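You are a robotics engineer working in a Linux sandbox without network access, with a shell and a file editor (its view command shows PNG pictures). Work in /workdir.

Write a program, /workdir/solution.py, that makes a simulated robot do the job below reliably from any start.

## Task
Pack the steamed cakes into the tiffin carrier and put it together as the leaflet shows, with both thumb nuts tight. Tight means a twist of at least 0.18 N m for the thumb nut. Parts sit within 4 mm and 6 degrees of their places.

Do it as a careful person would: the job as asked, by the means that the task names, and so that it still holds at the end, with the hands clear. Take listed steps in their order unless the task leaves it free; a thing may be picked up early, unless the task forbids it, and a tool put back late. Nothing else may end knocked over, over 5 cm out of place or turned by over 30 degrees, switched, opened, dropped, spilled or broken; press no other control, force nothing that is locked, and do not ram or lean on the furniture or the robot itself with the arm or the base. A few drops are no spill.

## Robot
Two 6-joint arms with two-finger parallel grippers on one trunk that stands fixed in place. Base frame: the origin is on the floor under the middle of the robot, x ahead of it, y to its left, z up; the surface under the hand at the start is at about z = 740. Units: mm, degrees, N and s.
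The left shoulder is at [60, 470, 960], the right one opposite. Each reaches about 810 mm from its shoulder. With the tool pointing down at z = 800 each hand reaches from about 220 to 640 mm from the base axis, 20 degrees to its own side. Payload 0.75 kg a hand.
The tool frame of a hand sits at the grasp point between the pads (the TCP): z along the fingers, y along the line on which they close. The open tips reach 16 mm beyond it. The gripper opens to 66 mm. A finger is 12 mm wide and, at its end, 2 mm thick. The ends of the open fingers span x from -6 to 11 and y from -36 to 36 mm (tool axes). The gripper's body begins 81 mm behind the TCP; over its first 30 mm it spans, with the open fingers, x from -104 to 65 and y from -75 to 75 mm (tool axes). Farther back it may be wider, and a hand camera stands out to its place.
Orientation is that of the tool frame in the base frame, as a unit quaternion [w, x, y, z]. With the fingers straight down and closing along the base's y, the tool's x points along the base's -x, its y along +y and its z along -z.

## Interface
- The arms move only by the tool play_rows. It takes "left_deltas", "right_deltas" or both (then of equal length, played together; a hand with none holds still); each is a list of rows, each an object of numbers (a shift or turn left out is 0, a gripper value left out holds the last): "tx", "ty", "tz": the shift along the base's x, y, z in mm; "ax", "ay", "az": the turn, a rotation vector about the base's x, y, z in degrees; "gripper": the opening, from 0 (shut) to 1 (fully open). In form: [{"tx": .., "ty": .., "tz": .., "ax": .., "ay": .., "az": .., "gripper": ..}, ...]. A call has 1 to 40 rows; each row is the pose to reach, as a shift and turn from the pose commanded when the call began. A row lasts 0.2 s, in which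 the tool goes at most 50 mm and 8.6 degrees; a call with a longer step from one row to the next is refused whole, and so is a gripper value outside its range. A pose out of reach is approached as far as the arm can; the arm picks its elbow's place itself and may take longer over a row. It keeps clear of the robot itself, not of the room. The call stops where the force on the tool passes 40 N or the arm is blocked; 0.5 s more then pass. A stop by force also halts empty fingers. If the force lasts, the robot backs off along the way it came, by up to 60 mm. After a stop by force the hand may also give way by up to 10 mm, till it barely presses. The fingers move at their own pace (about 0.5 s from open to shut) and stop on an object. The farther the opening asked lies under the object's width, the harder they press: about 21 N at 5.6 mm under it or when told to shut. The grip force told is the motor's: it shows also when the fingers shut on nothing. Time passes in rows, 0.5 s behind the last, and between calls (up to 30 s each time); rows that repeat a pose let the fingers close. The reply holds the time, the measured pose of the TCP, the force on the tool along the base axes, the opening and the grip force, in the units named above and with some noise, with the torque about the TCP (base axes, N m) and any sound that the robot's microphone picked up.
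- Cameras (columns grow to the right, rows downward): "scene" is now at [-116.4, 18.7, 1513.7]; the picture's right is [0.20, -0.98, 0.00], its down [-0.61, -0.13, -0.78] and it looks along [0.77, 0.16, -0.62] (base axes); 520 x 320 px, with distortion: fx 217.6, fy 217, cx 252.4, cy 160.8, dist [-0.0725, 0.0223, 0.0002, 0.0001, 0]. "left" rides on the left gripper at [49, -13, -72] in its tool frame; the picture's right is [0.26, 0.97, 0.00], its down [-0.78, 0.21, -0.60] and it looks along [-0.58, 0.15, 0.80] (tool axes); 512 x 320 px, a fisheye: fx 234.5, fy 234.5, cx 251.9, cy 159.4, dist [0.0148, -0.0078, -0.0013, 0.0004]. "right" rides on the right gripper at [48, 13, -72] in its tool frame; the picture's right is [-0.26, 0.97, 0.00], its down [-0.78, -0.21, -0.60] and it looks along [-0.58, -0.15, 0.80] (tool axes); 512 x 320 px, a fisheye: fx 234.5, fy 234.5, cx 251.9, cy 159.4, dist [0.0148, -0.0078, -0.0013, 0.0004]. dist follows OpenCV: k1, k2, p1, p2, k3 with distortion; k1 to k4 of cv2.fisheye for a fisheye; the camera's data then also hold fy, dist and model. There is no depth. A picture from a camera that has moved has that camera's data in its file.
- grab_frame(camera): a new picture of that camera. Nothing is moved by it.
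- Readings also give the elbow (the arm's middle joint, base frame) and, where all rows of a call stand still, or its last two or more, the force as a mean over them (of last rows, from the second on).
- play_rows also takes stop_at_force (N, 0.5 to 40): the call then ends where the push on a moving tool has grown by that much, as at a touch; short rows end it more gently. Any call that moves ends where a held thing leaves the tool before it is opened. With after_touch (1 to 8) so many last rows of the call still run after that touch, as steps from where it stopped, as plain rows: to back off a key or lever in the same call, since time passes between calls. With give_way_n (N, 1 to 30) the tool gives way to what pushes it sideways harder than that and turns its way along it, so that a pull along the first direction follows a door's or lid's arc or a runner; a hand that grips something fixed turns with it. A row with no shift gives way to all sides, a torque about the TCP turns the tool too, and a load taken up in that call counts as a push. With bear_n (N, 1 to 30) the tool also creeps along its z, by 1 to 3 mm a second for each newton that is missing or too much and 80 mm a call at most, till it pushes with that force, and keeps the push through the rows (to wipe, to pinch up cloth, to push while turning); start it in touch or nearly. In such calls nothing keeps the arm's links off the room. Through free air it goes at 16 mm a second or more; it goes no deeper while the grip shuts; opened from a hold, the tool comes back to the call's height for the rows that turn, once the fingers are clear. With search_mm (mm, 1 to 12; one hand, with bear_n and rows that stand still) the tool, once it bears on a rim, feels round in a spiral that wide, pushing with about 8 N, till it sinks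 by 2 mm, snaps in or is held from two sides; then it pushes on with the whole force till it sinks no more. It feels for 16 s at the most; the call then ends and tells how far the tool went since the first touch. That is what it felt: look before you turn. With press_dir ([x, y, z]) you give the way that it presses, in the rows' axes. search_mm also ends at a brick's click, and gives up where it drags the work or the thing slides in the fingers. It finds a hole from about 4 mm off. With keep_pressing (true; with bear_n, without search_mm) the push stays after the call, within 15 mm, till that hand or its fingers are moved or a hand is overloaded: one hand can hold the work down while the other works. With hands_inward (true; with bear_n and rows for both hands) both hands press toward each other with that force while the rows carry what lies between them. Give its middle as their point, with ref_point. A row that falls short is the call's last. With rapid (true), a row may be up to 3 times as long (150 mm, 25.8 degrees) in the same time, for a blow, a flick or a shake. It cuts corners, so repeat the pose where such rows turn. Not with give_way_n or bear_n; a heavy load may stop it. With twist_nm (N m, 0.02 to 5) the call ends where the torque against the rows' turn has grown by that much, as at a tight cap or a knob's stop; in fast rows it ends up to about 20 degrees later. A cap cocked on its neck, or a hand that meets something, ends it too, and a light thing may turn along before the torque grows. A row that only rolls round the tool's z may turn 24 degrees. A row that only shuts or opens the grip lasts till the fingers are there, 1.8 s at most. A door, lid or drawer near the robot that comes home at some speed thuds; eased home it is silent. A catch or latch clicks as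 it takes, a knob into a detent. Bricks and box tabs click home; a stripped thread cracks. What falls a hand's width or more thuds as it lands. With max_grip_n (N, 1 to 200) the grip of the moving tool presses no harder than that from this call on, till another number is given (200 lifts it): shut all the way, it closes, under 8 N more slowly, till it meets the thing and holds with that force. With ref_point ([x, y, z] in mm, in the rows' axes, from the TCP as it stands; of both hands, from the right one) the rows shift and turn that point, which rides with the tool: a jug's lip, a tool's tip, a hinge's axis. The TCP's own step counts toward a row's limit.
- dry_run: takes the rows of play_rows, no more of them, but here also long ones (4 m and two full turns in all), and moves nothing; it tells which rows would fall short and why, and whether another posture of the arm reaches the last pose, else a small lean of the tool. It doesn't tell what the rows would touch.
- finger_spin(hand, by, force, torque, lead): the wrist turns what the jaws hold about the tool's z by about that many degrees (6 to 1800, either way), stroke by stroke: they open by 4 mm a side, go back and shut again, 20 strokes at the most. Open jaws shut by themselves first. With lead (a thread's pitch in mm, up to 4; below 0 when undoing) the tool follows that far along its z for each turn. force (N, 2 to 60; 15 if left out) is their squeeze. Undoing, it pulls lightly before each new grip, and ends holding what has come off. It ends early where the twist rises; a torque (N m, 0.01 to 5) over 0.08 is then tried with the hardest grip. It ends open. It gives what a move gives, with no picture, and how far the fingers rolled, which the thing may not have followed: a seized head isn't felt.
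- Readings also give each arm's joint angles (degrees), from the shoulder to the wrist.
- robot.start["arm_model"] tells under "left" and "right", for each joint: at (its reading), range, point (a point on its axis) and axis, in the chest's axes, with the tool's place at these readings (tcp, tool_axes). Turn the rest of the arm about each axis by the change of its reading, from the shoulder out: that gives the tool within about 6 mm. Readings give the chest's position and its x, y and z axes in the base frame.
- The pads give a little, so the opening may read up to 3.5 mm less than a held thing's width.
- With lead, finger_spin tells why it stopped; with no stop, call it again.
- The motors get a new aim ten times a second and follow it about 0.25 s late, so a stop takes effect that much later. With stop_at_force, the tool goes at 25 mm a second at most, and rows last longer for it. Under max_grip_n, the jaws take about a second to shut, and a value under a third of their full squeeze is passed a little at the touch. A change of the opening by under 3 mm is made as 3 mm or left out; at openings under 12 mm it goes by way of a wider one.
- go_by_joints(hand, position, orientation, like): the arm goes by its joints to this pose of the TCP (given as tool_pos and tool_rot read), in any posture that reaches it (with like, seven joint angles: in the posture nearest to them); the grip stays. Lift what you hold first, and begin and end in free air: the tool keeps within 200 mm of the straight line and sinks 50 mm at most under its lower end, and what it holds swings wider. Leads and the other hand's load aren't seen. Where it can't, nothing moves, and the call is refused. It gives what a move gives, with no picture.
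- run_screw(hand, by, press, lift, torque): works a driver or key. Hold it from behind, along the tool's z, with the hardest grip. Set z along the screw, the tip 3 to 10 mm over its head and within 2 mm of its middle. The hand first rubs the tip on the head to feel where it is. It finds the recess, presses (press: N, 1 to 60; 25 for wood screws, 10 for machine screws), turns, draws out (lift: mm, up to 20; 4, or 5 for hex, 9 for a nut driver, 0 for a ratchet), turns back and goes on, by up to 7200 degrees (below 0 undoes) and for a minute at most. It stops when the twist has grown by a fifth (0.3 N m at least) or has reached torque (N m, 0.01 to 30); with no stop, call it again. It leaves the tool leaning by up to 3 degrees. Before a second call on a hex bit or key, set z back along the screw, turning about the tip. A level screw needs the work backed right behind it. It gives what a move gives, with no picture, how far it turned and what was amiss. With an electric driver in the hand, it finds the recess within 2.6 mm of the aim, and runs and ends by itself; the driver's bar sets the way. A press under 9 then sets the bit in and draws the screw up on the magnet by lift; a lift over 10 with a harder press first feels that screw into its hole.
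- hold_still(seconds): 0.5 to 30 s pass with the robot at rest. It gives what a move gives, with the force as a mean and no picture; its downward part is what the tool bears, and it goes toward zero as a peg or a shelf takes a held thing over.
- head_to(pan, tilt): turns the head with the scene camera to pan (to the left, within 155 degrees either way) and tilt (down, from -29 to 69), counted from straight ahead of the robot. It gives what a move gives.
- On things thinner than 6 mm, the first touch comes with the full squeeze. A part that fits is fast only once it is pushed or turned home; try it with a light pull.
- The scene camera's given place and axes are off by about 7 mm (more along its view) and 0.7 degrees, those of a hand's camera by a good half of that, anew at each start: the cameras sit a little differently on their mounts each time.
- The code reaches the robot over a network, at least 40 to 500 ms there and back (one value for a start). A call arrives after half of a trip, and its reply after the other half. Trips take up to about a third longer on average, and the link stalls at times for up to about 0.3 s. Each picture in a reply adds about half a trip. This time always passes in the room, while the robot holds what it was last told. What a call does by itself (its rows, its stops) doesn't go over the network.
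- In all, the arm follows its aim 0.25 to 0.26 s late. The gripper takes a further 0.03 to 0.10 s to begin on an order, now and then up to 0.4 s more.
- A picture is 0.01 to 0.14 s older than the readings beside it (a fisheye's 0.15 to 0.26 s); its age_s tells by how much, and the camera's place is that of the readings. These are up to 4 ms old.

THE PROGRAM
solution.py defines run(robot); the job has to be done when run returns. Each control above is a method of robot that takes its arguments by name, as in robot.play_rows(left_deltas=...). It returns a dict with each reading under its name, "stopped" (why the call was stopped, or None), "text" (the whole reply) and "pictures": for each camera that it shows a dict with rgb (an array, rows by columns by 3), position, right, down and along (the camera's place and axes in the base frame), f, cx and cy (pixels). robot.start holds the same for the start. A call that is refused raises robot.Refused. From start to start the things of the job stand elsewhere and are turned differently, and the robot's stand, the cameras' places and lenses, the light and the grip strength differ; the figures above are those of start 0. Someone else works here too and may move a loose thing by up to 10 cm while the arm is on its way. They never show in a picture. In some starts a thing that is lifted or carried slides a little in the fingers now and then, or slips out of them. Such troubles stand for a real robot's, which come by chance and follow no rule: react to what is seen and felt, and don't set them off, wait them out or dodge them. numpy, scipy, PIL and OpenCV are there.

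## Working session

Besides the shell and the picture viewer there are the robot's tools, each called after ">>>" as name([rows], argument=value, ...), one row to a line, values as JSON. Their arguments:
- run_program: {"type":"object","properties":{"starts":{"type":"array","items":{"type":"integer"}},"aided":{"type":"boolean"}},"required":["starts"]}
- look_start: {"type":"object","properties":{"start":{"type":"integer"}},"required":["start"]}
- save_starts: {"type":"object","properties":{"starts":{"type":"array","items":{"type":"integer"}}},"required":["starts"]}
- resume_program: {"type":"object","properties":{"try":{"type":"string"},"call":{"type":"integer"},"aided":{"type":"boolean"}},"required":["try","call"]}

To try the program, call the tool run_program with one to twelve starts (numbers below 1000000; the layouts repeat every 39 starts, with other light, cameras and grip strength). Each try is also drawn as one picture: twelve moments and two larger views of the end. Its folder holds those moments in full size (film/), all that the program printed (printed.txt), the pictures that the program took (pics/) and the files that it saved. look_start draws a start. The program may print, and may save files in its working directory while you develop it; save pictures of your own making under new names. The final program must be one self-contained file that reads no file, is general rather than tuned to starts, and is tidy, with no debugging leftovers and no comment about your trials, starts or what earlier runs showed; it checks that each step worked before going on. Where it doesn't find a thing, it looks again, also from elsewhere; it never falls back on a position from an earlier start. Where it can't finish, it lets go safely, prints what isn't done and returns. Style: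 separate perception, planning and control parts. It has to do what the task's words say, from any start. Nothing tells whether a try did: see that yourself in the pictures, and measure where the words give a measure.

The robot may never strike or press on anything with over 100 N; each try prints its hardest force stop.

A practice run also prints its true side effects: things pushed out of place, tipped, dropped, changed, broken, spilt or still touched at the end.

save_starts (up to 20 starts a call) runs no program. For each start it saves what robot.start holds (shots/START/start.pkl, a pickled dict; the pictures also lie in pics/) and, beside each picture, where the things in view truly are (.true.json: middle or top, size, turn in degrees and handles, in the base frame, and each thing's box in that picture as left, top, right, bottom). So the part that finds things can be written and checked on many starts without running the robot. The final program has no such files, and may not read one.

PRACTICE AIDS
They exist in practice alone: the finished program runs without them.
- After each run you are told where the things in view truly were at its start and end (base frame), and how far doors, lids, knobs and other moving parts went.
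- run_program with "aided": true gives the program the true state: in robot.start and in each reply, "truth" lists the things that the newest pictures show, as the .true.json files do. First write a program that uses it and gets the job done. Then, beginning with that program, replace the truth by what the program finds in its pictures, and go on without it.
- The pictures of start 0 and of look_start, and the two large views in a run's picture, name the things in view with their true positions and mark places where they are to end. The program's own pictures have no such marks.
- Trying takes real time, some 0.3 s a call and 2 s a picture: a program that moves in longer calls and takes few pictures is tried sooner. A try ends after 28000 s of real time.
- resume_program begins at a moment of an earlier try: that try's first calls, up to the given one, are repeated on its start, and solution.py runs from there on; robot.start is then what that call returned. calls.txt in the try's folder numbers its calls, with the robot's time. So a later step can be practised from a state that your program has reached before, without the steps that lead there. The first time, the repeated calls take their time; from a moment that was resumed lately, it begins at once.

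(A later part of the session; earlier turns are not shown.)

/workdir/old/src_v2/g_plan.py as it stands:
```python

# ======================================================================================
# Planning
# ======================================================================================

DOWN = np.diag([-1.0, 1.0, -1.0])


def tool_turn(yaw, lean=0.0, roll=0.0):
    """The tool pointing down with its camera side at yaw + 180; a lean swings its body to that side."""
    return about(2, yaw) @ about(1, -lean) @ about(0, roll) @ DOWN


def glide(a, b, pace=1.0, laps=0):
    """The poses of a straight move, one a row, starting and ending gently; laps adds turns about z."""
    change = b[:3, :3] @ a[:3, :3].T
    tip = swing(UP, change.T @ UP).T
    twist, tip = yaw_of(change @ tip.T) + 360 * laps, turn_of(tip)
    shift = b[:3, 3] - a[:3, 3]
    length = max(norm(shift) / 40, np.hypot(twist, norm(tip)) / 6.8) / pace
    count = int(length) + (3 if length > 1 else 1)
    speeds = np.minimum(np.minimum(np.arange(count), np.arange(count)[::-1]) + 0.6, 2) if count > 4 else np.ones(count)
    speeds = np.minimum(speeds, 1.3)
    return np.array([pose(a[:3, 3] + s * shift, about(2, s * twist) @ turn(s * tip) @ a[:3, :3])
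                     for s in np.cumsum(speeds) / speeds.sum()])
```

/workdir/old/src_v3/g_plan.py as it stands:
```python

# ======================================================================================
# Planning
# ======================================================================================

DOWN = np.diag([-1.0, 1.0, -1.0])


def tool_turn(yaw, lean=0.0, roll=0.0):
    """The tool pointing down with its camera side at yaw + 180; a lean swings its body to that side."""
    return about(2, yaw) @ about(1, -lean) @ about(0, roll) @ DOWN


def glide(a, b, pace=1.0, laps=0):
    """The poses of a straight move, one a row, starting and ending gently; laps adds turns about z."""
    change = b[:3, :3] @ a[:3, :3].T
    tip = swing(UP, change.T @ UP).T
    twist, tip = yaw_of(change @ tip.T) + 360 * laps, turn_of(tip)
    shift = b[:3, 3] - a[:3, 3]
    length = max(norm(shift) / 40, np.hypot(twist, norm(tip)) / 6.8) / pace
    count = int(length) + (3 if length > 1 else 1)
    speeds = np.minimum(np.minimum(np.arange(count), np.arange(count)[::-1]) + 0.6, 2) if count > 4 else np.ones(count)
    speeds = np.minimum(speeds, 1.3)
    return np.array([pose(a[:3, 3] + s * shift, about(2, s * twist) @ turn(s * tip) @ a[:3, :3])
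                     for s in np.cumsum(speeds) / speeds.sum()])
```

```bash
cd /workdir && cat src/f_scene.py src/h_control.py
```

```text
class Finder:
    """Finds things anywhere in one picture, among the colours that the known things do not explain."""

    TELLS = {"frame": ["wood"], "cover": ["cover"], "handle": ["knob"], "nut": ["brass", "tipped brass"],
             **{kind: ["enamel"] for kind in PANS}, **{kind: [kind] for kind in CAKES}}
    # By family: the height of what shows best, its least area, and how far off its middle may seem.
    MARKS = {"frame": (BASE_TOP, 4000, 60), "pan": (PAN_HEIGHT, 2500, 36), "cover": (PLATE, 3000, 36),
             "handle": (55, 400, 18), "cake": (31, 120, 10), "nut": (10, 100, 8)}
    FLOORS = {"pan": (PLATE, 48), "cover": (PLATE, 80), "frame": (BASE_TOP, 85)}    # height and radius

    def __init__(self, scene, view):
        self.scene, self.view, self.eye = scene, view, view.pose[:3, 3]
        self.explain()

    def explain(self):
        """Works out how far off the known things are in each pixel, and how badly they suit its colour."""
        view, size = self.view, self.view.free.shape[::-1]
        pixels = view.grid[::2, ::2]
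        depth, _, material = cast(self.scene.things, self.eye, view.rays(pixels.reshape(-1, 2) + 0.5))
        self.depth, material = (cv2.resize(np.float32(a).reshape(pixels.shape[:2]), size, interpolation=cv2.INTER_NEAREST)
                                for a in (np.minimum(depth, 2000), material))
        self.unexplained = np.full(view.free.shape, MISFIT, np.float32)
        for index in np.unique(material).astype(int):
            near = cv2.dilate(np.uint8(material == index), np.ones((3, 3), np.uint8)) > 0
            self.unexplained[near] = np.minimum(self.unexplained, view.misfit(index))[near]

    def patches(self, thing):
        """The middle pixels of the largest unexplained patches of the thing's colour."""
        misfit = np.min([self.view.misfit(MATERIAL[name]) for name in self.TELLS[thing.kind]], 0)
        mask = np.uint8((misfit < 5) & (misfit < self.unexplained - 2) & (self.depth < 600) & self.view.shows(self.view.grid))
        count, labels, _, middles = cv2.connectedComponentsWithStats(cv2.morphologyEx(mask, cv2.MORPH_OPEN, np.ones((3, 3))))
        areas = np.bincount(labels.ravel(), (self.depth.ravel() / self.view.focal[0]) ** 2, count)
        least = self.MARKS[thing.family][1]
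        return [middles[k] for k in np.argsort(-areas) if k and least < areas[k] < 22 * least][:4]

    def guesses(self, thing, pixel):
        """Poses in which the thing could rest behind that pixel."""
        mark = self.MARKS[thing.family][0]
        if not thing.small:
            x, y, _ = self.view.on_plane(pixel, BOARD_Z + mark)
            return [flat_pose(x, y, self.scene.ground([x, y, 0]), yaw) for yaw in range(-180, 0, 10)]
        floors = [other.place[2] + self.FLOORS[other.family][0] for other in self.scene.things
                  if other.family in self.FLOORS and self.FLOORS[other.family][1] > norm(
                      self.view.on_plane(pixel, other.place[2] + self.FLOORS[other.family][0] + mark)[:2] - other.place[:2])]
        near_step = floors or abs(self.scene.inset(self.view.on_plane(pixel, BOARD_Z + mark))) < 24
        tilts = {"cake": (80, 20), "nut": (90, 20, 48)}[thing.family][:3 if near_step else 1]
        turns = [np.eye(3), about(1, 180)] + [about(2, a) @ about(1, t) for t in tilts for a in range(0, 360, 30)]
        result = []
        for rotation in turns:
            at = pose((0, 0, max(floors, default=BOARD_Z)), rotation)
            for _ in range(3):
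                at = shifted(at, self.view.on_plane(pixel, apply(at, mark * UP)[2]) - apply(at, mark * UP))
                points = apply(at, SKINS[thing.kind])
                at = raised(at, ((max(floors) if floors else self.scene.ground(points)) - points[:, 2]).max())
            result.append(at)
        return result

    def surface(self, thing):
        """Points of the thing and its riders that face the camera, their materials, and the pixels each stands for."""
        outline = self.view.project(apply(thing.pose, SKINS[thing.kind][::7]))
        low, high = outline.min(0) - 2, outline.max(0) + 2
        step = np.sqrt(np.prod(high - low) / 600)
        rays = self.view.rays(np.stack(np.meshgrid(*map(np.arange, low, high, (step, step))), -1).reshape(-1, 2))
        depth, _, material = cast(self.scene.group(thing), self.eye, rays)
        hit = np.isfinite(depth)
        return self.eye + depth[hit, None] * rays[hit], material[hit], step ** 2

    def compare(self, points, materials):
        """For each point: whether it would show, its misfit, and by how much that is the better one."""
        pixels = self.view.project(points)
        shown = self.view.shows(pixels) & (norm(points - self.eye, axis=-1) < self.view.sample(pixels, self.depth) + 12)
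        misfit = self.view.misfit_at(pixels, materials)
        return shown, misfit, shown * (self.view.sample(pixels, self.unexplained) - misfit)

    def slide(self, thing, at):
        """The best pose beside a guess, and its score."""
        thing.local = at
        points, materials, area = self.surface(thing)
        reach = self.MARKS[thing.family][2]
        steps = np.linspace(-reach, reach, 7 if reach < 20 else 13)
        shifts = np.array(list(itertools.product(steps, steps, [0])))
        scores = area * self.compare(points + shifts[:, None], materials)[2].sum(1)
        return scores.max() * (1 if tilt_of(at) < 1 else 0.93), shifted(at, shifts[scores.argmax()])

    def trial(self, thing, at):
        """Fits the thing from a guess; gives the fit, undone, and a score that is 0 if it does not convince."""
        loose = thing.small and tilt_of(at) > 1
        spread = thing.spread(3, 2, 10) if loose else thing.spread(3 if thing.small else 6, yaw=5)
        self.scene.belief.put(thing, at, spread)
        group = self.scene.group(thing)
        fit = Fit(self.scene.belief, self.view, self.scene.things + group, group).search().refine()
        count, share = fit.support(*group)
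        points, materials, area = self.surface(thing)
        shown, misfit, gain = self.compare(points, materials)
        own = shown & np.isin(materials, [MATERIAL.get(name, -1) for name in
                                          ([thing.kind] if thing.kind in PANS else self.TELLS[thing.kind])])
        least_share, least_gain = (0.68, 2.5) if thing.small else (0.55, 1.5)
        good = count >= 14 and share > least_share and shown.mean() > 0.5 and area * own.sum() > 25
        good = good and np.median(misfit[own]) < 4 and gain[shown].mean() > least_gain
        good = good and apply(inverse(self.scene.board.pose), thing.place)[1] < BOARD_HALF[1] + 35
        self.note(thing, at, count, share, shown, own, misfit, gain, good)
        fit.undo()
        return (area * gain.sum() * (0.93 if loose else 1) * share ** 0.5 if good else 0), fit

    def note(self, *details):
        pass

    def find(self, thing):
        """Tells whether the thing, which is not among the known ones, was found."""
        for pixel in self.patches(thing):
            slid = sorted((self.slide(thing, at) for at in self.guesses(thing, pixel)), key=lambda entry: -entry[0])
            trials = [self.trial(thing, at) for score, at in slid[:4 if thing.small else 2] if score > 0.75 * abs(slid[0][0])]
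            score, fit = max(trials, key=lambda entry: entry[0], default=(0, None))
            if score:
                fit.keep()
                self.scene.accept(thing)
                self.explain()
                return True
        return False


class Scene:
    """The things on the table, and the looks that keep their poses up to date."""

    KINDS = ("board", "table", "frame", "cover") + PANS + ("handle",) + 2 * CAKES + 2 * ("nut",)

    def __init__(self, rig):
        self.rig, self.belief = rig, rig.belief
        self.stock = [self.belief.add(Thing(kind), np.zeros(6)) for kind in self.KINDS]
        self.board, self.table, self.frame = self.stock[:3]
        self.table.parent = self.board
        self.gains, self.seen = {}, {}

    @property
    def things(self):
        return [thing for thing in self.stock if thing.found]

    @property
    def missing(self):
        return [thing for thing in self.stock if not thing.found and thing.parent is None]

    def group(self, thing):
        return [other for other in self.stock if other.rides_on(thing)]

    def accept(self, thing):
        for member in self.group(thing):
            member.found = True

    def forget(self, thing):
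        self.belief.put(thing, thing.pose, np.zeros(6))
        for member in self.group(thing):
            member.found = False

    def inset(self, points):
        """How far inside the board's outline the points lie."""
        return (BOARD_HALF - np.abs(apply(inverse(self.board.pose), points)[..., :2])).min(-1)

    def ground(self, points):
        return np.where(self.inset(points) > 0, BOARD_Z, TABLE_Z)

    def find_board(self, picture):
        """Finds the dark board on the wooden table in a picture of the scene camera."""
        view = View(picture, Node(camera_pose(picture)))
        smooth = cv2.GaussianBlur(view.raw, (0, 0), 1)
        warmth = (smooth[..., 0] - smooth[..., 2]) / (smooth.sum(2) + 30)
        edge = np.linspace(-0.95, 0.95, 20)
        border = np.array([p for s in SIDES for t in edge for p in ((t, s), (s, t))])
        rings = [np.c_[border * BOARD_HALF + (np.abs(border) == 1) * border * off, np.zeros(len(border))]
                 for off in (14, -10, -50)]
        middles = np.array(list(itertools.product(range(340, 660, 7), range(-150, 500, 7), [BOARD_Z])))
        best = (-np.inf, None)
        for yaw in NOMINAL_YAW + np.arange(-12, 13, 2):
            outside, inside, within = (view.sample(view.project(middles[:, None] + ring @ about(2, yaw).T), warmth)
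                                       for ring in rings)
            scores = (np.clip(outside - inside, 0, 0.1) - np.clip(-within - 0.07, 0, 0.2)).mean(1)
            best = max(best, (scores.max(), flat_pose(*middles[scores.argmax()], yaw)), key=lambda entry: entry[0])
        if best[0] > 0.02:
            self.belief.put(self.board, best[1], self.board.spread(14, yaw=1.5))
            self.accept(self.board)
        return self.board.found

    def find_mount(self, arm, picture):
        """Places a hand's camera on its mount by the outlines of the fingers."""
        arm.hand.solids = gripper_solids(arm.gap)
        Fit(self.belief, View(picture, arm.camera), [arm.hand], [arm.hand]).search().refine().keep()

    def hand_view(self, arm, picture=None):
        picture = picture or self.rig.picture(arm.name)
        arm.linkage.read = camera_pose(picture) @ inverse(arm.told_mount)
        view = View(picture, arm.camera)
        view.hide([apply(arm.pose, solid.samples[0]) for solid in gripper_solids(arm.gap)], 3)
        self.balance(view, arm.name)
        return view

    def balance(self, view, name):
        """Scales the colours so that the work board is of its usual grey."""
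        pixels = view.grid[4::8, 4::8].reshape(-1, 2)
        pixels = pixels[view.shows(pixels)]
        material = cast(self.things, view.pose[:3, 3], view.rays(pixels))[2]
        colours = view.sample(pixels[material == MATERIAL["board"]], view.raw)
        colours = colours[np.ptp(colours, axis=1) < 0.3 * colours.max(1)]
        if len(colours) > 60:
            self.gains[name] = 80 / np.maximum(np.median(colours, 0), 20)
        view.image = view.raw * np.float32(self.gains.get(name, 0.8))

    def look(self, arm, *focus, picture=None):
        """Corrects the belief by a picture of that hand; tells whether the things in focus showed."""
        return self.correct(self.hand_view(arm, picture), focus)

    def correct(self, view, focus):
        for thing in self.things[2:]:
            if thing.parent is None:
                self.belief.loosen(thing, thing.spread(0.25, yaw=0.15))
        self.register(view, [thing for thing in self.things if thing is not self.table
                             and not any(map(thing.rides_on, focus))])
        for thing in focus:
            self.track(view, thing, focus)
        for thing in self.things[2:]:
            count, share = self.seen.get(thing, (0, 0))
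            if thing.parent is None and not self.shows(thing) and (thing in focus or count > 30 and share < 0.3):
                self.find_again(view, thing)
        if self.missing:
            finder = Finder(self, view)
            for thing in self.missing:
                finder.find(thing)
        return all(map(self.shows, focus))

    def inspect(self, arm, thing):
        """A close look that also questions which way up a small thing lies; tells whether the thing showed."""
        view = self.hand_view(arm)
        shown = self.correct(view, [thing])
        if thing.small and self.seen[thing][0] < np.inf and (tilt_of(thing.pose) > 1 or self.inset(thing.place) < 15):
            self.find_again(view, thing)
        return shown or self.shows(thing)

    def register(self, view, firm):
        """Fits the camera to the things that are where they were."""
        self.seen = {}
        for _ in range(3):
            if not firm:
                return
            fit = Fit(self.belief, view, self.things, firm).search().refine()
            self.seen.update({thing: fit.support(thing) for thing in firm})
            good = [thing for thing in firm if self.seen[thing][1] >= 0.4]
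            if all(thing in good or self.seen[thing][0] < 6 for thing in firm):
                fit.keep()
                return
            fit.undo()
            firm = good

    def track(self, view, thing, focus):
        """Fits one thing, with those that ride on it, near where it is thought to be."""
        group = [member for member in self.group(thing) if member is thing or member not in focus]
        for wider in (0, 1):
            before = self.belief.saved()
            self.belief.loosen(thing, wider * (thing.spread(5, 5, 8, 8) if thing.parent else thing.spread(8, yaw=6)))
            fit = Fit(self.belief, view, self.things, group).search().refine()
            self.seen[thing] = fit.support(*group)
            if self.shows(thing):
                fit.keep()
                return
            self.belief.restore(before)

    def find_again(self, view, thing):
        """Looks all over the picture for a thing that is not where it was; it is left there if that fails."""
        before = self.belief.saved()
        self.forget(thing)
        if Finder(self, view).find(thing):
            self.seen[thing] = (np.inf, 1)
        else:
            self.belief.restore(before)
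            self.accept(thing)

    def shows(self, thing):
        count, share = self.seen.get(thing, (0, 0))
        return count >= 12 and share > 0.5

# ======================================================================================
# Control
# ======================================================================================

class Trouble(Exception):
    """A step did not work out."""


def row(step):
    return dict(zip(("tx", "ty", "tz", "ax", "ay", "az"), map(float, step)))


class Arm:
    """One arm: its estimated true pose, and moves that make up for the friction in its joints."""

    FRICTION = np.array([0.25, 0.4, 0.33, 0.15, 0.15, 0.2])     # how far a joint trails its aim
    DRIFT = np.array([0.8, 0.8, 0.8, 0.15, 0.15, 0.15])         # what the joints' errors do not explain
    FULL_GAP = 66.0

    def __init__(self, rig, name):
        self.rig, self.name, belief, start = rig, name, rig.belief, rig.robot.start
        self.chain = Chain(np.add(start["chest position"], start["arm_model"][name]["point"][1]))
        usual = pose(self.chain.shoulder * [1, 0.4, 0] + [350, 0, 850], DOWN)
        errors = np.linalg.solve(self.chain.jacobian(self.chain.joints(usual)), np.diag([4, 4, 3, 3, 3, 3]))
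        self.linkage = belief.add(Linkage(self.chain), errors)
        self.hand = belief.add(Node(np.eye(4), self.linkage), self.DRIFT)
        self.gap, self.held = self.FULL_GAP, None
        self.update(start)
        self.told_mount = inverse(self.linkage.read) @ camera_pose(start["pictures"][name])
        self.camera = belief.add(Node(self.told_mount, self.hand), [3, 3, 3.5, 0.2, 0.2, 0.2])

    @property
    def pose(self):
        return self.hand.pose

    def update(self, reply):
        joints = np.delete(reply[self.name + "_joint angles"], 2)
        w, *xyz = reply[self.name + "_tool_rot"]
        if self.linkage.joints is not None:
            share = np.exp(-norm((joints - self.linkage.joints) / [40, 40, 60, 80, 80, 200]))
            self.hand.local = moved(np.eye(4), share * step_between(np.eye(4), self.hand.local))
            self.rig.belief.fade(self.hand, share)
            self.rig.belief.loosen(self.hand, self.DRIFT * np.sqrt(1 - share ** 2))
        self.linkage.joints = joints
        self.linkage.read = pose(reply[self.name + "_tool_pos"], Rotation.from_quat([*xyz, w]).as_matrix())
        self.gap = reply[self.name + "_finger_gap"]

    def joints_for(self, poses):
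        """The joint readings at which the tool truly has these poses."""
        return self.chain.joints(np.asarray(poses) @ inverse(self.hand.local)) - self.linkage.local

    def play(self, rows, **options):
        return self.rig.call("play_rows", **{self.name + "_deltas": rows}, **options)

    def follow(self, poses, gap=None):
        """Goes through the poses, one a row, pushing each joint a little ahead the way it moves."""
        joints = self.joints_for(np.concatenate([[self.pose], poses]))
        push = np.zeros_like(joints)
        for k in range(1, len(joints)):
            push[k] = np.clip(push[k - 1] + 6 * (joints[k] - joints[k - 1]), -self.FRICTION, self.FRICTION)
        aims = self.chain.tool(np.vstack([joints + push, joints[-1] + push[-1], joints[-1]]))
        origin, rows = aims[0], []
        for index, aim in enumerate(aims[1:], 2):
            step = step_between(origin, aim)
            rows.append(row(step) if gap is None else {**row(step), "gripper": gap / self.FULL_GAP})
            if len(rows) == 40 or norm(step[3:]) > 160 or index == len(aims):
                stopped = self.play(rows)["stopped"]
                if stopped:
                    raise Trouble(f"the {self.name} arm was stopped: {stopped}")
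                origin, rows = aim, []

    def move(self, target, pace=1.0):
        """Goes straight to a nearby pose."""
        self.follow(glide(self.pose, target, pace))

    def miss(self, target):
        """How far the tool is from a pose, in mm, with the height counting less and a degree as 1.5 mm."""
        return norm(step_between(self.pose, target) * [1, 1, 0.3, 0.7, 0.7, 1.5])

    def settle(self, target, within, tries=4):
        """Comes down on a pose again and again, so that friction acts the same each time, until it is that near."""
        for attempt in range(tries):
            if attempt and self.miss(target) < within:
                break
            joints = self.chain.joints(target)
            back = self.chain.joints(raised(target, 9)) - joints
            back = np.where(back < -0.05, -1, 1) * np.maximum(np.abs(back), 0.45)
            above = glide(self.pose, self.chain.tool(joints + back), 0.7)
            self.follow(np.concatenate([above, self.chain.tool(joints + np.multiply.outer([1, 0.5, 0], back))]))

    def roll(self, angle, step=23, **options):
        """Turns the last joint alone; tells why it stopped early, if it did."""
        count = int(np.ceil(abs(angle) / step))
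        for chunk in np.array_split(np.arange(count), int(max(abs(angle) // 165, count // 40)) + 1):
            axis = self.linkage.read[:3, 2] * angle / count
            stopped = self.play([row(np.r_[0, 0, 0, axis * (k + 1)]) for k in range(len(chunk))], **options)["stopped"]
            if stopped:
                return stopped
        return None

    def grip(self, gap, force=200):
        self.play([{"gripper": gap / self.FULL_GAP}] * 2, max_grip_n=force)


class Rig:
    """The robot, with the belief about its arms kept up to date."""

    def __init__(self, robot):
        self.robot, self.belief = robot, Belief()
        self.left, self.right = self.arms = Arm(self, "left"), Arm(self, "right")
        self.reply = robot.start

    def other(self, arm):
        return self.right if arm is self.left else self.left

    def call(self, control, **arguments):
        self.reply = getattr(self.robot, control)(**arguments)
        for arm in self.arms:
            arm.update(self.reply)
        return self.reply

    def picture(self, name):
        return self.robot.grab_frame(camera=name)["pictures"][name]
```

```bash
cd /workdir && cat src/g_plan.py
```

```text
# ======================================================================================
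# Planning: grasps, free space, ways, and where to put things down
# ======================================================================================

DOWN = np.diag([-1.0, 1.0, -1.0])
BACK_OFF = pose((0, 0, -45))        # from a grasp to where the hand takes its last look
LIFT = 30.0
NUT_GRASP_HEIGHT = 21.5
MOST_LEAN = 46.0

Grip = namedtuple("Grip", "opening release least most force")
GRIPS = {"pan": Grip(30, 20, 1, 9, 200), "cover": Grip(46, 34, 15, 24, 200), "handle": Grip(42, 30, 11, 20, 200),
         "nut": Grip(46, 34, 21, 28, 200), "cake": Grip(60, 48, 29, 44, 4)}
Seat = namedtuple("Seat", "parent local")
Transfer = namedtuple("Transfer", "cost arm grasp goal seat")


def tool_turn(yaw, lean=0.0):
    """The tool pointing down with its camera side at yaw + 180; a lean swings its body to that side."""
    return about(2, yaw) @ about(1, -np.asarray(lean)) @ DOWN


def spun(count):
    """That many poses, turned evenly about z."""
    return pose(rotation=about(2, np.arange(count) * 360 / count))


def grasp_table(family):
    """Tool poses in a thing's own frame, and what each costs when the thing is to be fitted with it.

    Parts with lugs are best held so that the camera sees the holes.
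    """
    def at(height, yaw, lean, depth=8, side=3):
        return pose(height * UP, tool_turn(yaw, lean)) @ pose((-side, 0, -depth))

    if family == "pan":
        table = [(pose(PAN_WALL * heading(s * angle) + 42 * UP, tool_turn(s * (angle + 90), lean)),
                  ((angle - 38) / 20) ** 2 + ((lean + 33) / 11) ** 2 if angle < 80 and lean < 0 else np.inf)
                 for s in SIDES for angle in (38, 55, 72, 90, 115, 142) for lean in (-42, -30, -15, 0, 25)]
    elif family == "cover":
        table = [(at(15.5, yaw, lean), ((yaw - 90) / 35) ** 2 + ((lean + 15) / 25) ** 2)
                 for yaw in range(0, 180, 15) for lean in (-36, -24, -12, 0, 15, 30)]
    elif family == "handle":
        table = [(at(51, 0, lean), ((lean + 30) / 15) ** 2) for lean in (-42, -32, -22, -10, 0, 15, 30)]
    elif family == "nut":
        table = [(at(9.5, 0, lean, 12, 2 * (lean != 0)), np.inf if lean else 0) for lean in range(-135, 136, 9)]
    else:
        table = [(at(23, 0, lean), ((lean + 8) / 30) ** 2 if abs(lean) < 45 else np.inf) for lean in range(-132, 133, 11)]
    return tuple(np.array(column) for column in zip(*table))


GRASPS = {family: grasp_table(family) for family in GRIPS}


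def steady_pose(thing):
    """The thing's pose; for a round one, without the turn about its own axis that no picture shows."""
    return pose(thing.place, swing(UP, thing.pose[:3, 2])) if thing.small else thing.pose


def entry_height(thing, seat):
    """How far over its seat a thing meets the tips of the rods, or a cake the rim of its pan."""
    if thing.family == "cake":
        return PAN_HEIGHT - PLATE
    return ROD_TOP - seat.local[2, 3] - (PAN_HEIGHT - PLATE) * (thing.family == "pan")


def hover_height(thing, seat):
    """How far over its seat a thing is clear of the carrier."""
    return entry_height(thing, seat) + (PAN_HEIGHT + 10 if thing.family == "pan" else 18)


@functools.lru_cache(maxsize=None)
def hand_points(name, gap):
    """Points on a hand in its tool frame, and how much room each needs besides."""
    fingers = gripper_solids(gap)
    near, far = skin_of(fingers, 4), skin_of(fingers, 9)
    side = -13 if name == "left" else 13
    body = skin_of([box((-25, 25), (-75, 75), (-111, -81), "robot"), box((-104, -25), (-25, 25), (-150, -100), "robot"),
                    box((25, 65), (side - 20, side + 20), (-111, -60), "robot")], 11)
    points = np.vstack([near[near[:, 2] > -14], far[far[:, 2] <= -14]])
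    return np.vstack([points, body]), np.r_[np.zeros(len(points)), np.full(len(body), 4.0)]


@functools.lru_cache(maxsize=None)
def coarse_skin(kind):
    return skin_of(SOLIDS[kind], 7)


class Space:
    """The free space over the table, leaving out one thing and what rides on it."""

    ENOUGH, LIMB = 24.0, 42.0

    def __init__(self, scene, ignored=None):
        self.to_board = inverse(scene.board.pose)
        others = [thing for thing in scene.things[2:] if not thing.rides_on(ignored)]
        self.points = np.vstack([apply(thing.pose, SKINS[thing.kind]) for thing in others] + [np.zeros((1, 3))])
        self.tree = cKDTree(self.points, balanced_tree=False, compact_nodes=False)

    def distance(self, points, within, floor=True):
        """From each point to the nearest thing, the leaflet behind the board, or the floor under it."""
        x, y, z = np.moveaxis(apply(self.to_board, points), -1, 0)
        result = np.minimum(self.tree.query(points, distance_upper_bound=within)[0], within)
        result = np.minimum(result, np.maximum.reduce([195 - y, np.abs(x) - 340, z - 260]))
        beside = np.maximum(np.abs(x) - BOARD_HALF[0], np.abs(y) - BOARD_HALF[1])
        return np.minimum(result, 1.6 * (z + np.clip(beside - 3, 0, BOARD_Z - TABLE_Z))) if floor else result

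    def room(self, arm, poses, gap, load=None):
        """The least clearance of the arm, and of the thing it holds, at each of these tool poses."""
        points, needs = hand_points(arm.name, round(gap))
        if load is not None:
            extra = apply(load.local, coarse_skin(load.kind))
            points, needs = np.vstack([points, extra]), np.r_[needs, np.zeros(len(extra))]
        _, elbow, wrist, tcp = arm.chain.links(arm.chain.joints(poses))
        limb = np.concatenate([np.linspace(elbow, wrist, 9), np.linspace(wrist, (wrist + 1.5 * tcp) / 2.5, 6)[:4]])
        return np.minimum((self.distance(apply(poses, points), self.ENOUGH + 4) - needs).min(-1),
                          self.distance(limb, self.ENOUGH + self.LIMB).min(0) - self.LIMB).clip(None, self.ENOUGH)


def crowding(room):
    """What it costs to work with so little clearance."""
    return 36 / room - 36 / Space.ENOUGH if room > 2 else np.inf


def strain(arm, poses):
    """What each tool pose costs for being near the ends of the joints' ranges; inf beyond them."""
    joints = arm.joints_for(poses)
    slack = arm.chain.slack(joints)
    lean = 180 - tilt_of(poses)
    cost = 3 * (np.maximum(1 - slack / 20, 0) ** 2).sum(-1) + (joints[..., 3] / 70) ** 2 + (lean / 40) ** 4
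    return np.where((slack.min(-1) < 0) | (lean > MOST_LEAN), np.inf, cost)


def travel(arm, poses):
    """A small cost for the time that it takes to get to each pose."""
    return np.abs((arm.joints_for(poses) - arm.linkage.joints) * [2, 2, 2, 1, 1, 1]).max(-1) / 200


def cheapest(bounds, extra, patience=150):
    """The least sum of a bound and its extra cost, and its index; extras are worked out only as needed."""
    best = np.inf, None
    for count, flat in enumerate(np.argsort(bounds, axis=None)[:10 * patience]):
        index = np.unravel_index(flat, bounds.shape)
        if bounds[index] >= best[0] or count > patience and best[1] is not None:
            break
        cost = bounds[index] + extra(*index)
        if cost < best[0]:
            best = cost, index
    return best


def easing(length):
    """The shares of a move done after each row, for one that would take so many rows at full speed."""
    count = int(length) + (3 if length > 1 else 1)
    speeds = np.minimum(np.minimum(np.arange(count), np.arange(count)[::-1]) + 0.6, 1.3) if count > 4 else np.ones(count)
    return np.cumsum(speeds) / speeds.sum()


def glide(a, b, pace=1.0):
    """The poses of a straight move, one a row."""
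    step = step_between(a, b)
    return np.array([moved(a, share * step) for share in easing(max(norm(step[:3]) / 36, norm(step[3:]) / 6.5) / pace)])


def step_sizes(poses):
    """The shift and the turn from each pose to the next."""
    cosine = ((poses[1:, :3, :3] * poses[:-1, :3, :3]).sum((1, 2)) - 1) / 2
    return norm(np.diff(poses[:, :3, 3], axis=0), axis=1), np.degrees(np.arccos(np.clip(cosine, -1, 1)))


def clear_way(scene, arm, target, gap):
    """The poses, one a row, of the lowest way to the target that keeps clear of everything; None if there is none."""
    space, chain, ends = Space(scene, arm.held), arm.chain, np.array([arm.pose, target])
    best = -np.inf, None, None
    for height in [0, *np.arange(ends[:, 2, 3].min() + 30, 1110, 30)]:
        rises = np.maximum(height - ends[:, 2, 3], 0)
        up, down = (chain.joints(raised(end, np.linspace(0, rise, int(rise / 15) + 1 + (rise > 0))))
                    for end, rise in zip(ends, rises))
        up, down = (leg.clip(np.minimum(chain.LOW, leg[0]), np.maximum(chain.HIGH, leg[0])) for leg in (up, down))
        count = int(np.abs((up[-1] - down[-1]) / [2, 2, 3, 5, 5, 8]).max()) + 2
        joints = np.vstack([up[:-1], np.linspace(up[-1], down[-1], count), down[-2::-1]])
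        poses = chain.tool(joints)
        room, (shifts, turns) = space.room(arm, poses, gap, arm.held), step_sizes(poses)
        gone = np.r_[0, np.cumsum(shifts + turns)]
        wanted = np.minimum(np.minimum(room[0] + 0.08 * gone, room[-1] + 0.08 * (gone[-1] - gone)), 22) - 3
        spare = (room - wanted).min()
        if spare > best[0] + 0.5:
            speeds = np.clip(1.5 * np.minimum(room[1:], room[:-1]), 12, 36)
            best = spare, joints, np.r_[0, np.cumsum(np.maximum(shifts / speeds, turns / 6.5) + 1e-6)]
        if spare >= 0:
            break
    spare, joints, rows = best
    if spare < -12:
        return None
    return chain.tool(np.column_stack([np.interp(rows[-1] * easing(rows[-1]), rows, angles) for angles in joints.T]))


class Mover:
    """Weighs the ways in which one arm can take one thing and set it down."""

    def __init__(self, space, arm, thing, rng):
        self.space, self.arm, self.thing, self.grip = space, arm, thing, GRIPS[thing.family]
        self.spins = spun(24 if thing.small else 2)
        if arm.held is thing:
            self.grasps = self.takes = inverse(thing.local)[None]
            self.fit_costs = self.take_costs = np.zeros(1)
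            if thing.family in ("nut", "cake") and 180 - tilt_of(self.grasps[0]) > (4 if thing.family == "nut" else 52):
                self.fit_costs = np.full(1, np.inf)
        else:
            self.grasps, self.fit_costs = GRASPS[thing.family]
            self.take_costs, self.takes = self.weigh_takes(rng)

    def approach_strain(self, poses):
        return np.maximum.reduce([strain(self.arm, p) for p in (poses, poses @ BACK_OFF, raised(poses, LIFT))])

    def weigh_takes(self, rng):
        """For each grasp the cost of taking the thing where it is, and the grasp as it is best turned."""
        takes = self.spins @ self.grasps[:, None]
        poses = steady_pose(self.thing) @ takes
        bounds = self.approach_strain(poses) + travel(self.arm, poses) + (poses[..., 2, 1] / 0.3) ** 2 * self.thing.small
        bounds += rng.uniform(0, self.thing.failures, bounds.shape)

        def extra(at):
            return crowding(self.space.room(self.arm, np.array([at, at @ pose((0, 0, -22)), at @ BACK_OFF, raised(at, LIFT)]),
                                            self.grip.opening).min())

        found = [cheapest(row, lambda k: extra(options[k]), 8) for row, options in zip(bounds, poses)]
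        return np.array([cost for cost, _ in found]), np.array([row[index or 0] for row, (_, index) in zip(takes, found)])

    def column_strain(self, poses, height):
        return np.maximum(strain(self.arm, poses), strain(self.arm, raised(poses, height)))

    def column_crowding(self, at, height):
        heights = np.linspace(0, height ** 0.5, 3 + int(height / 40)) ** 2
        return crowding(self.space.room(self.arm, raised(at, heights), self.grip.release).min())

    def seat_goals(self, seat):
        """The poses in which the thing sits right, and the tool's for each grasp and each of those."""
        goals = seat.parent.pose @ seat.local @ spun(36 if self.thing.small else 2)
        return goals, goals @ self.grasps[:, None]

    def fit(self, seat):
        """The best transfer straight to the seat."""
        goals, poses = self.seat_goals(seat)
        height = hover_height(self.thing, seat)
        bounds = (self.take_costs + self.fit_costs)[:, None] + self.column_strain(poses, height)
        bounds += travel(self.arm, poses) * (self.arm.held is self.thing)
        cost, index = cheapest(bounds, lambda g, k: self.column_crowding(poses[g, k], height), 300)
        return Transfer(cost, self.arm, self.takes[index[0]], goals[index[1]], seat) if index else None

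    def onward_costs(self, rests, seat):
        """Roughly what it would cost to fit the thing from each of these poses."""
        grasps, costs = GRASPS[self.thing.family]
        if seat is not None:
            poses = seat.parent.pose @ seat.local @ self.spins @ grasps[:, None]
            costs = costs + self.column_strain(poses, hover_height(self.thing, seat)).min(1)
        usable = np.isfinite(costs)
        poses = rests[:, None, None] @ (self.spins[::2 if self.thing.small else 1, None] @ grasps[usable])
        costs = (self.approach_strain(poses) + costs[usable]).min((1, 2), initial=np.inf)
        return np.minimum(costs, 25 + np.abs(norm(rests[:, :2, 3] - self.arm.chain.shoulder[:2], axis=1) - 450) / 10)

    def resting_poses(self):
        """Poses on a flat floor to let the thing go in, with their costs: a tipped thing may be left to rock or lie."""
        tips = {0: 0.0}
        if self.thing.small and (tilt_of(self.thing.pose) > 38 or self.arm.held is self.thing):
            lying = 80 if self.thing.family == "cake" else 90
            tips.update({s * tip: cost for s in SIDES for tip, cost in ((9, 1.5), (18, 5), (lying, 30))})
        poses = pose(rotation=about(1, np.array(list(tips))))
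        points = apply(poses, SKINS[self.thing.kind])
        return shifted(poses, -points.mean(1) * [1, 1, 0] - points.min(1) * UP), np.array(list(tips.values()))

    def park(self, spots, spot_costs):
        """The best transfer to one of these upright poses on the board."""
        rests, rest_costs = self.resting_poses()
        usable = np.flatnonzero(np.isfinite(self.take_costs))
        goals = (spots[:, None, None] @ (self.spins[::2 if self.thing.small else 1, None] @ rests)).reshape(-1, 4, 4)
        costs = (spot_costs[:, None, None] + np.zeros((len(goals) // len(spots) // len(rests), 1)) + rest_costs).ravel()
        poses = goals @ self.grasps[usable, None]
        bounds = self.take_costs[usable, None] + costs + self.column_strain(poses, 2 * LIFT)
        bounds += travel(self.arm, poses) * (self.arm.held is self.thing)
        cost, index = cheapest(bounds, lambda g, k: self.column_crowding(poses[g, k], 2 * LIFT))
        return Transfer(cost, self.arm, self.takes[usable[index[0]]], goals[index[1]], None) if index else None


def free_spots(scene, space, thing, keep_out):
    """Upright poses on the board in which the thing would stand free, and a cost for near neighbours."""
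    grid = np.array(list(itertools.product(np.arange(-410, 411, 10.0), np.arange(-150, 151, 10.0), [0])))
    places = apply(scene.board.pose, grid)
    taken = cKDTree(np.vstack([space.points[::3, :2], keep_out]))
    body = {"pan": 64, "cover": 64, "handle": 11, "cake": 22, "nut": 13}[thing.family]
    places = places[(taken.query(places[:, :2])[0] > body + 7) & (scene.inset(places) > min(body + 12, 50))]
    spots = pose(places[:, None], about(2, np.arange(0, 180, 180 if thing.small else 15))).reshape(-1, 4, 4)
    room = taken.query(spots[:, :2, 3])[0] - body
    if not thing.small:
        ends = apply(spots, [(s * x, 0, 0) for s in SIDES for x in (26, 52, 78)])
        room = np.minimum(room, taken.query(ends[..., :2])[0].min(1) - 14)
        room = np.where(scene.inset(ends).min(1) > (5 if thing.family == "handle" else -30), room, 0)
    return spots[room > 7], 60 / room[room > 7]


class Planner:
    """Decides on the next transfer, on where the frame is to stand, and on where to look from."""

    def __init__(self, scene):
        self.scene, self.arms, self.fitter = scene, scene.rig.arms, scene.rig.left
        self.rng = np.random.default_rng(0)

    def transfer(self, thing, seat=None, keep_out=np.zeros((0, 2))):
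        """The next transfer that gets a thing to its seat, by way of a spot on the board if need be.

        Without a seat, it gets the thing away from the keep_out points.
        """
        space = Space(self.scene, thing)
        fitter = Mover(space, self.fitter, thing, self.rng)
        holder = next((arm for arm in self.arms if arm.held is thing), None)
        options = [fitter.fit(seat)] if seat and holder in (None, self.fitter) else []
        if not any(option and option.cost < (30 if holder else 14) for option in options):
            spots, costs = free_spots(self.scene, space, thing, keep_out)
            costs = costs + norm(spots[:, :3, 3] - thing.place, axis=1) / 250 + 3
            for arm in [holder] if holder else self.arms:
                mover = fitter if arm is self.fitter else Mover(space, arm, thing, self.rng)
                if len(spots) and np.isfinite(mover.take_costs).any():
                    near = self.shortlist(spots, costs, arm)
                    options.append(mover.park(spots[near], costs[near] + fitter.onward_costs(spots[near], seat)))
        return min(filter(None, options), key=lambda option: option.cost, default=None)

    def shortlist(self, spots, costs, arm):
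        """The indices of some good spots, well apart, in reach of this arm and of the one that fits things."""
        for user in (arm, self.fitter):
            reach = norm(spots[:, :2, 3] - user.chain.shoulder[:2], axis=1)
            costs = costs + (np.maximum(reach - 540, 0) / 50) ** 2 + (np.maximum(330 - reach, 0) / 50) ** 2
        marks = np.c_[spots[:, :2, 3], 25 * heading(2 * yaw_of(spots))]
        chosen = []
        while len(chosen) < 30 and np.isfinite(costs).any():
            chosen.append(costs.argmin())
            costs = np.where(norm(marks - marks[chosen[-1]], axis=1) < 22, np.inf, costs)
        return chosen

    def site(self, fixed):
        """Where the frame should stand for the fitting arm to turn both nuts.

        Gives that pose, the things in the way there (none of the fixed ones), and the ground it passes over.
        """
        frame, shoulder = self.scene.frame, self.fitter.chain.shoulder
        steps = np.array(list(itertools.product(np.arange(-195, 61, 15), np.arange(-60, 391, 15), (0, -15, 15, -30, 30))))
        sites = pose(frame.place + steps * [1, 1, 0], about(2, yaw_of(frame.pose) + steps[:, 2]))
        reach = norm(apply(sites, [(s * SPAN, 0, 0) for s in SIDES])[..., :2] - shoulder[:2], axis=2)
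        corners = apply(sites, list(itertools.product((-94, 94), (-67, 67), [0])))
        bounds = (np.maximum(reach.max(1) - 525, 0) / 10) ** 2 + (np.maximum(380 - reach.min(1), 0) / 20) ** 2
        bounds += (np.minimum(self.scene.inset(corners).min(1), 0) / 8) ** 2 + (np.minimum(sites[:, 1, 3] - 250, 0) / 40) ** 2
        bounds += 2 * steps.any(1) + norm(steps[:, :2], axis=1) / 120 + (steps[:, 2] / 15) ** 2
        loose = [thing for thing in self.scene.things[2:] if not thing.rides_on(frame)]
        trees = [cKDTree(apply(thing.pose, coarse_skin(thing.kind))[:, :2]) for thing in loose]
        sole = np.array(list(itertools.product(np.linspace(-94, 94, 17), np.linspace(-67, 67, 13), [0])))

        def passage(k):
            ground = apply(glide(frame.pose, sites[k]), sole).reshape(-1, 3)
            fresh = ground[(np.abs(apply(inverse(frame.pose), ground)[:, :2]) > [97, 70]).any(1), :2]
            return ground[:, :2], [tree.query(fresh, distance_upper_bound=40)[0].min(initial=40) for tree in trees]

        def extra(k):
            return sum((np.inf if thing in fixed else 3 if thing.small else 5) if gap < 12 else 15 / gap - 15 / 40
                       for thing, gap in zip(loose, passage(k)[1]))

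        _, index = cheapest(bounds, extra, 600)
        ground, gaps = passage(index)
        return sites[index], [thing for thing, gap in zip(loose, gaps) if gap < 12], ground

    def haul_grasp(self, pan, site):
        """The grasp of the pan on the frame with which the frame is best slid to the site."""
        arm, space = self.fitter, Space(self.scene, pan)
        mover = Mover(space, arm, pan, self.rng)
        beside = Space(self.scene, self.scene.frame)
        poses = np.array([moved(self.scene.frame.pose, share * step_between(self.scene.frame.pose, site))
                          for share in np.linspace(0, 1, 6)]) @ pan.local @ mover.takes[:, None]
        bounds = mover.take_costs + mover.column_strain(poses, 40).max(1) + mover.fit_costs.clip(0, 3)
        _, index = cheapest(bounds, lambda g: crowding(beside.room(arm, poses[g], GRIPS["pan"].release).min())
                            + mover.column_crowding(pan.pose @ mover.takes[g], 60))
        return None if index is None else mover.takes[index]

    def viewpoint(self, point, height, arms=None, whim=0.0):
        """An arm, and a pose at least that high from which its camera has the point in view."""
        space, best = Space(self.scene), (np.inf, None, None)
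        turns = tool_turn(np.arange(0, 360, 20)[:, None, None], np.array([-25, -10, 5, 20])[:, None])
        sights = turns[..., :3, 2] * np.cos(np.radians([8, 22]))[:, None] - turns[..., :3, 0] * np.sin(np.radians([8, 22]))[:, None]
        for arm in arms or self.arms:
            mounts = turns @ arm.told_mount[:3, 3]
            distance = (height + mounts[..., 2] - point[2]) / -sights[..., 2]
            poses = pose(point - distance[..., None] * sights - mounts, turns)
            bounds = strain(arm, poses) + 2 * travel(arm, poses) + distance / 60 + self.rng.uniform(0, whim, distance.shape)
            cost, index = cheapest(bounds, lambda *k: 3 * crowding(space.room(arm, poses[k][None], arm.gap)[0]), 30)
            if cost < best[0]:
                best = cost, arm, poses[index]
        return best[1:]

    def stroke(self, nut):
        """The tool's pose at the start of the longest clear stroke that screws the nut down, and its angle."""
        arm, space = self.fitter, Space(self.scene, nut)
        middle = pose(nut.place + NUT_GRASP_HEIGHT * UP, tool_turn(bearing(nut.place - arm.chain.shoulder)))
        rolls = np.arange(-150, 151, 10)
        poses = middle @ pose(rotation=about(2, rolls))
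        room = space.room(arm, raised(poses, -1), GRIPS["nut"].release)
        clear = room >= min(3.5, np.median(room))
        runs = [list(run) for ok, run in itertools.groupby(range(len(rolls)), clear.__getitem__) if ok]
        longest = max(runs, key=len)
        return poses[longest[0]], rolls[longest[-1]] - rolls[longest[0]]

    def rest_pose(self, arm):
        return pose(arm.chain.shoulder + [270, 0, 70], tool_turn(0))
```

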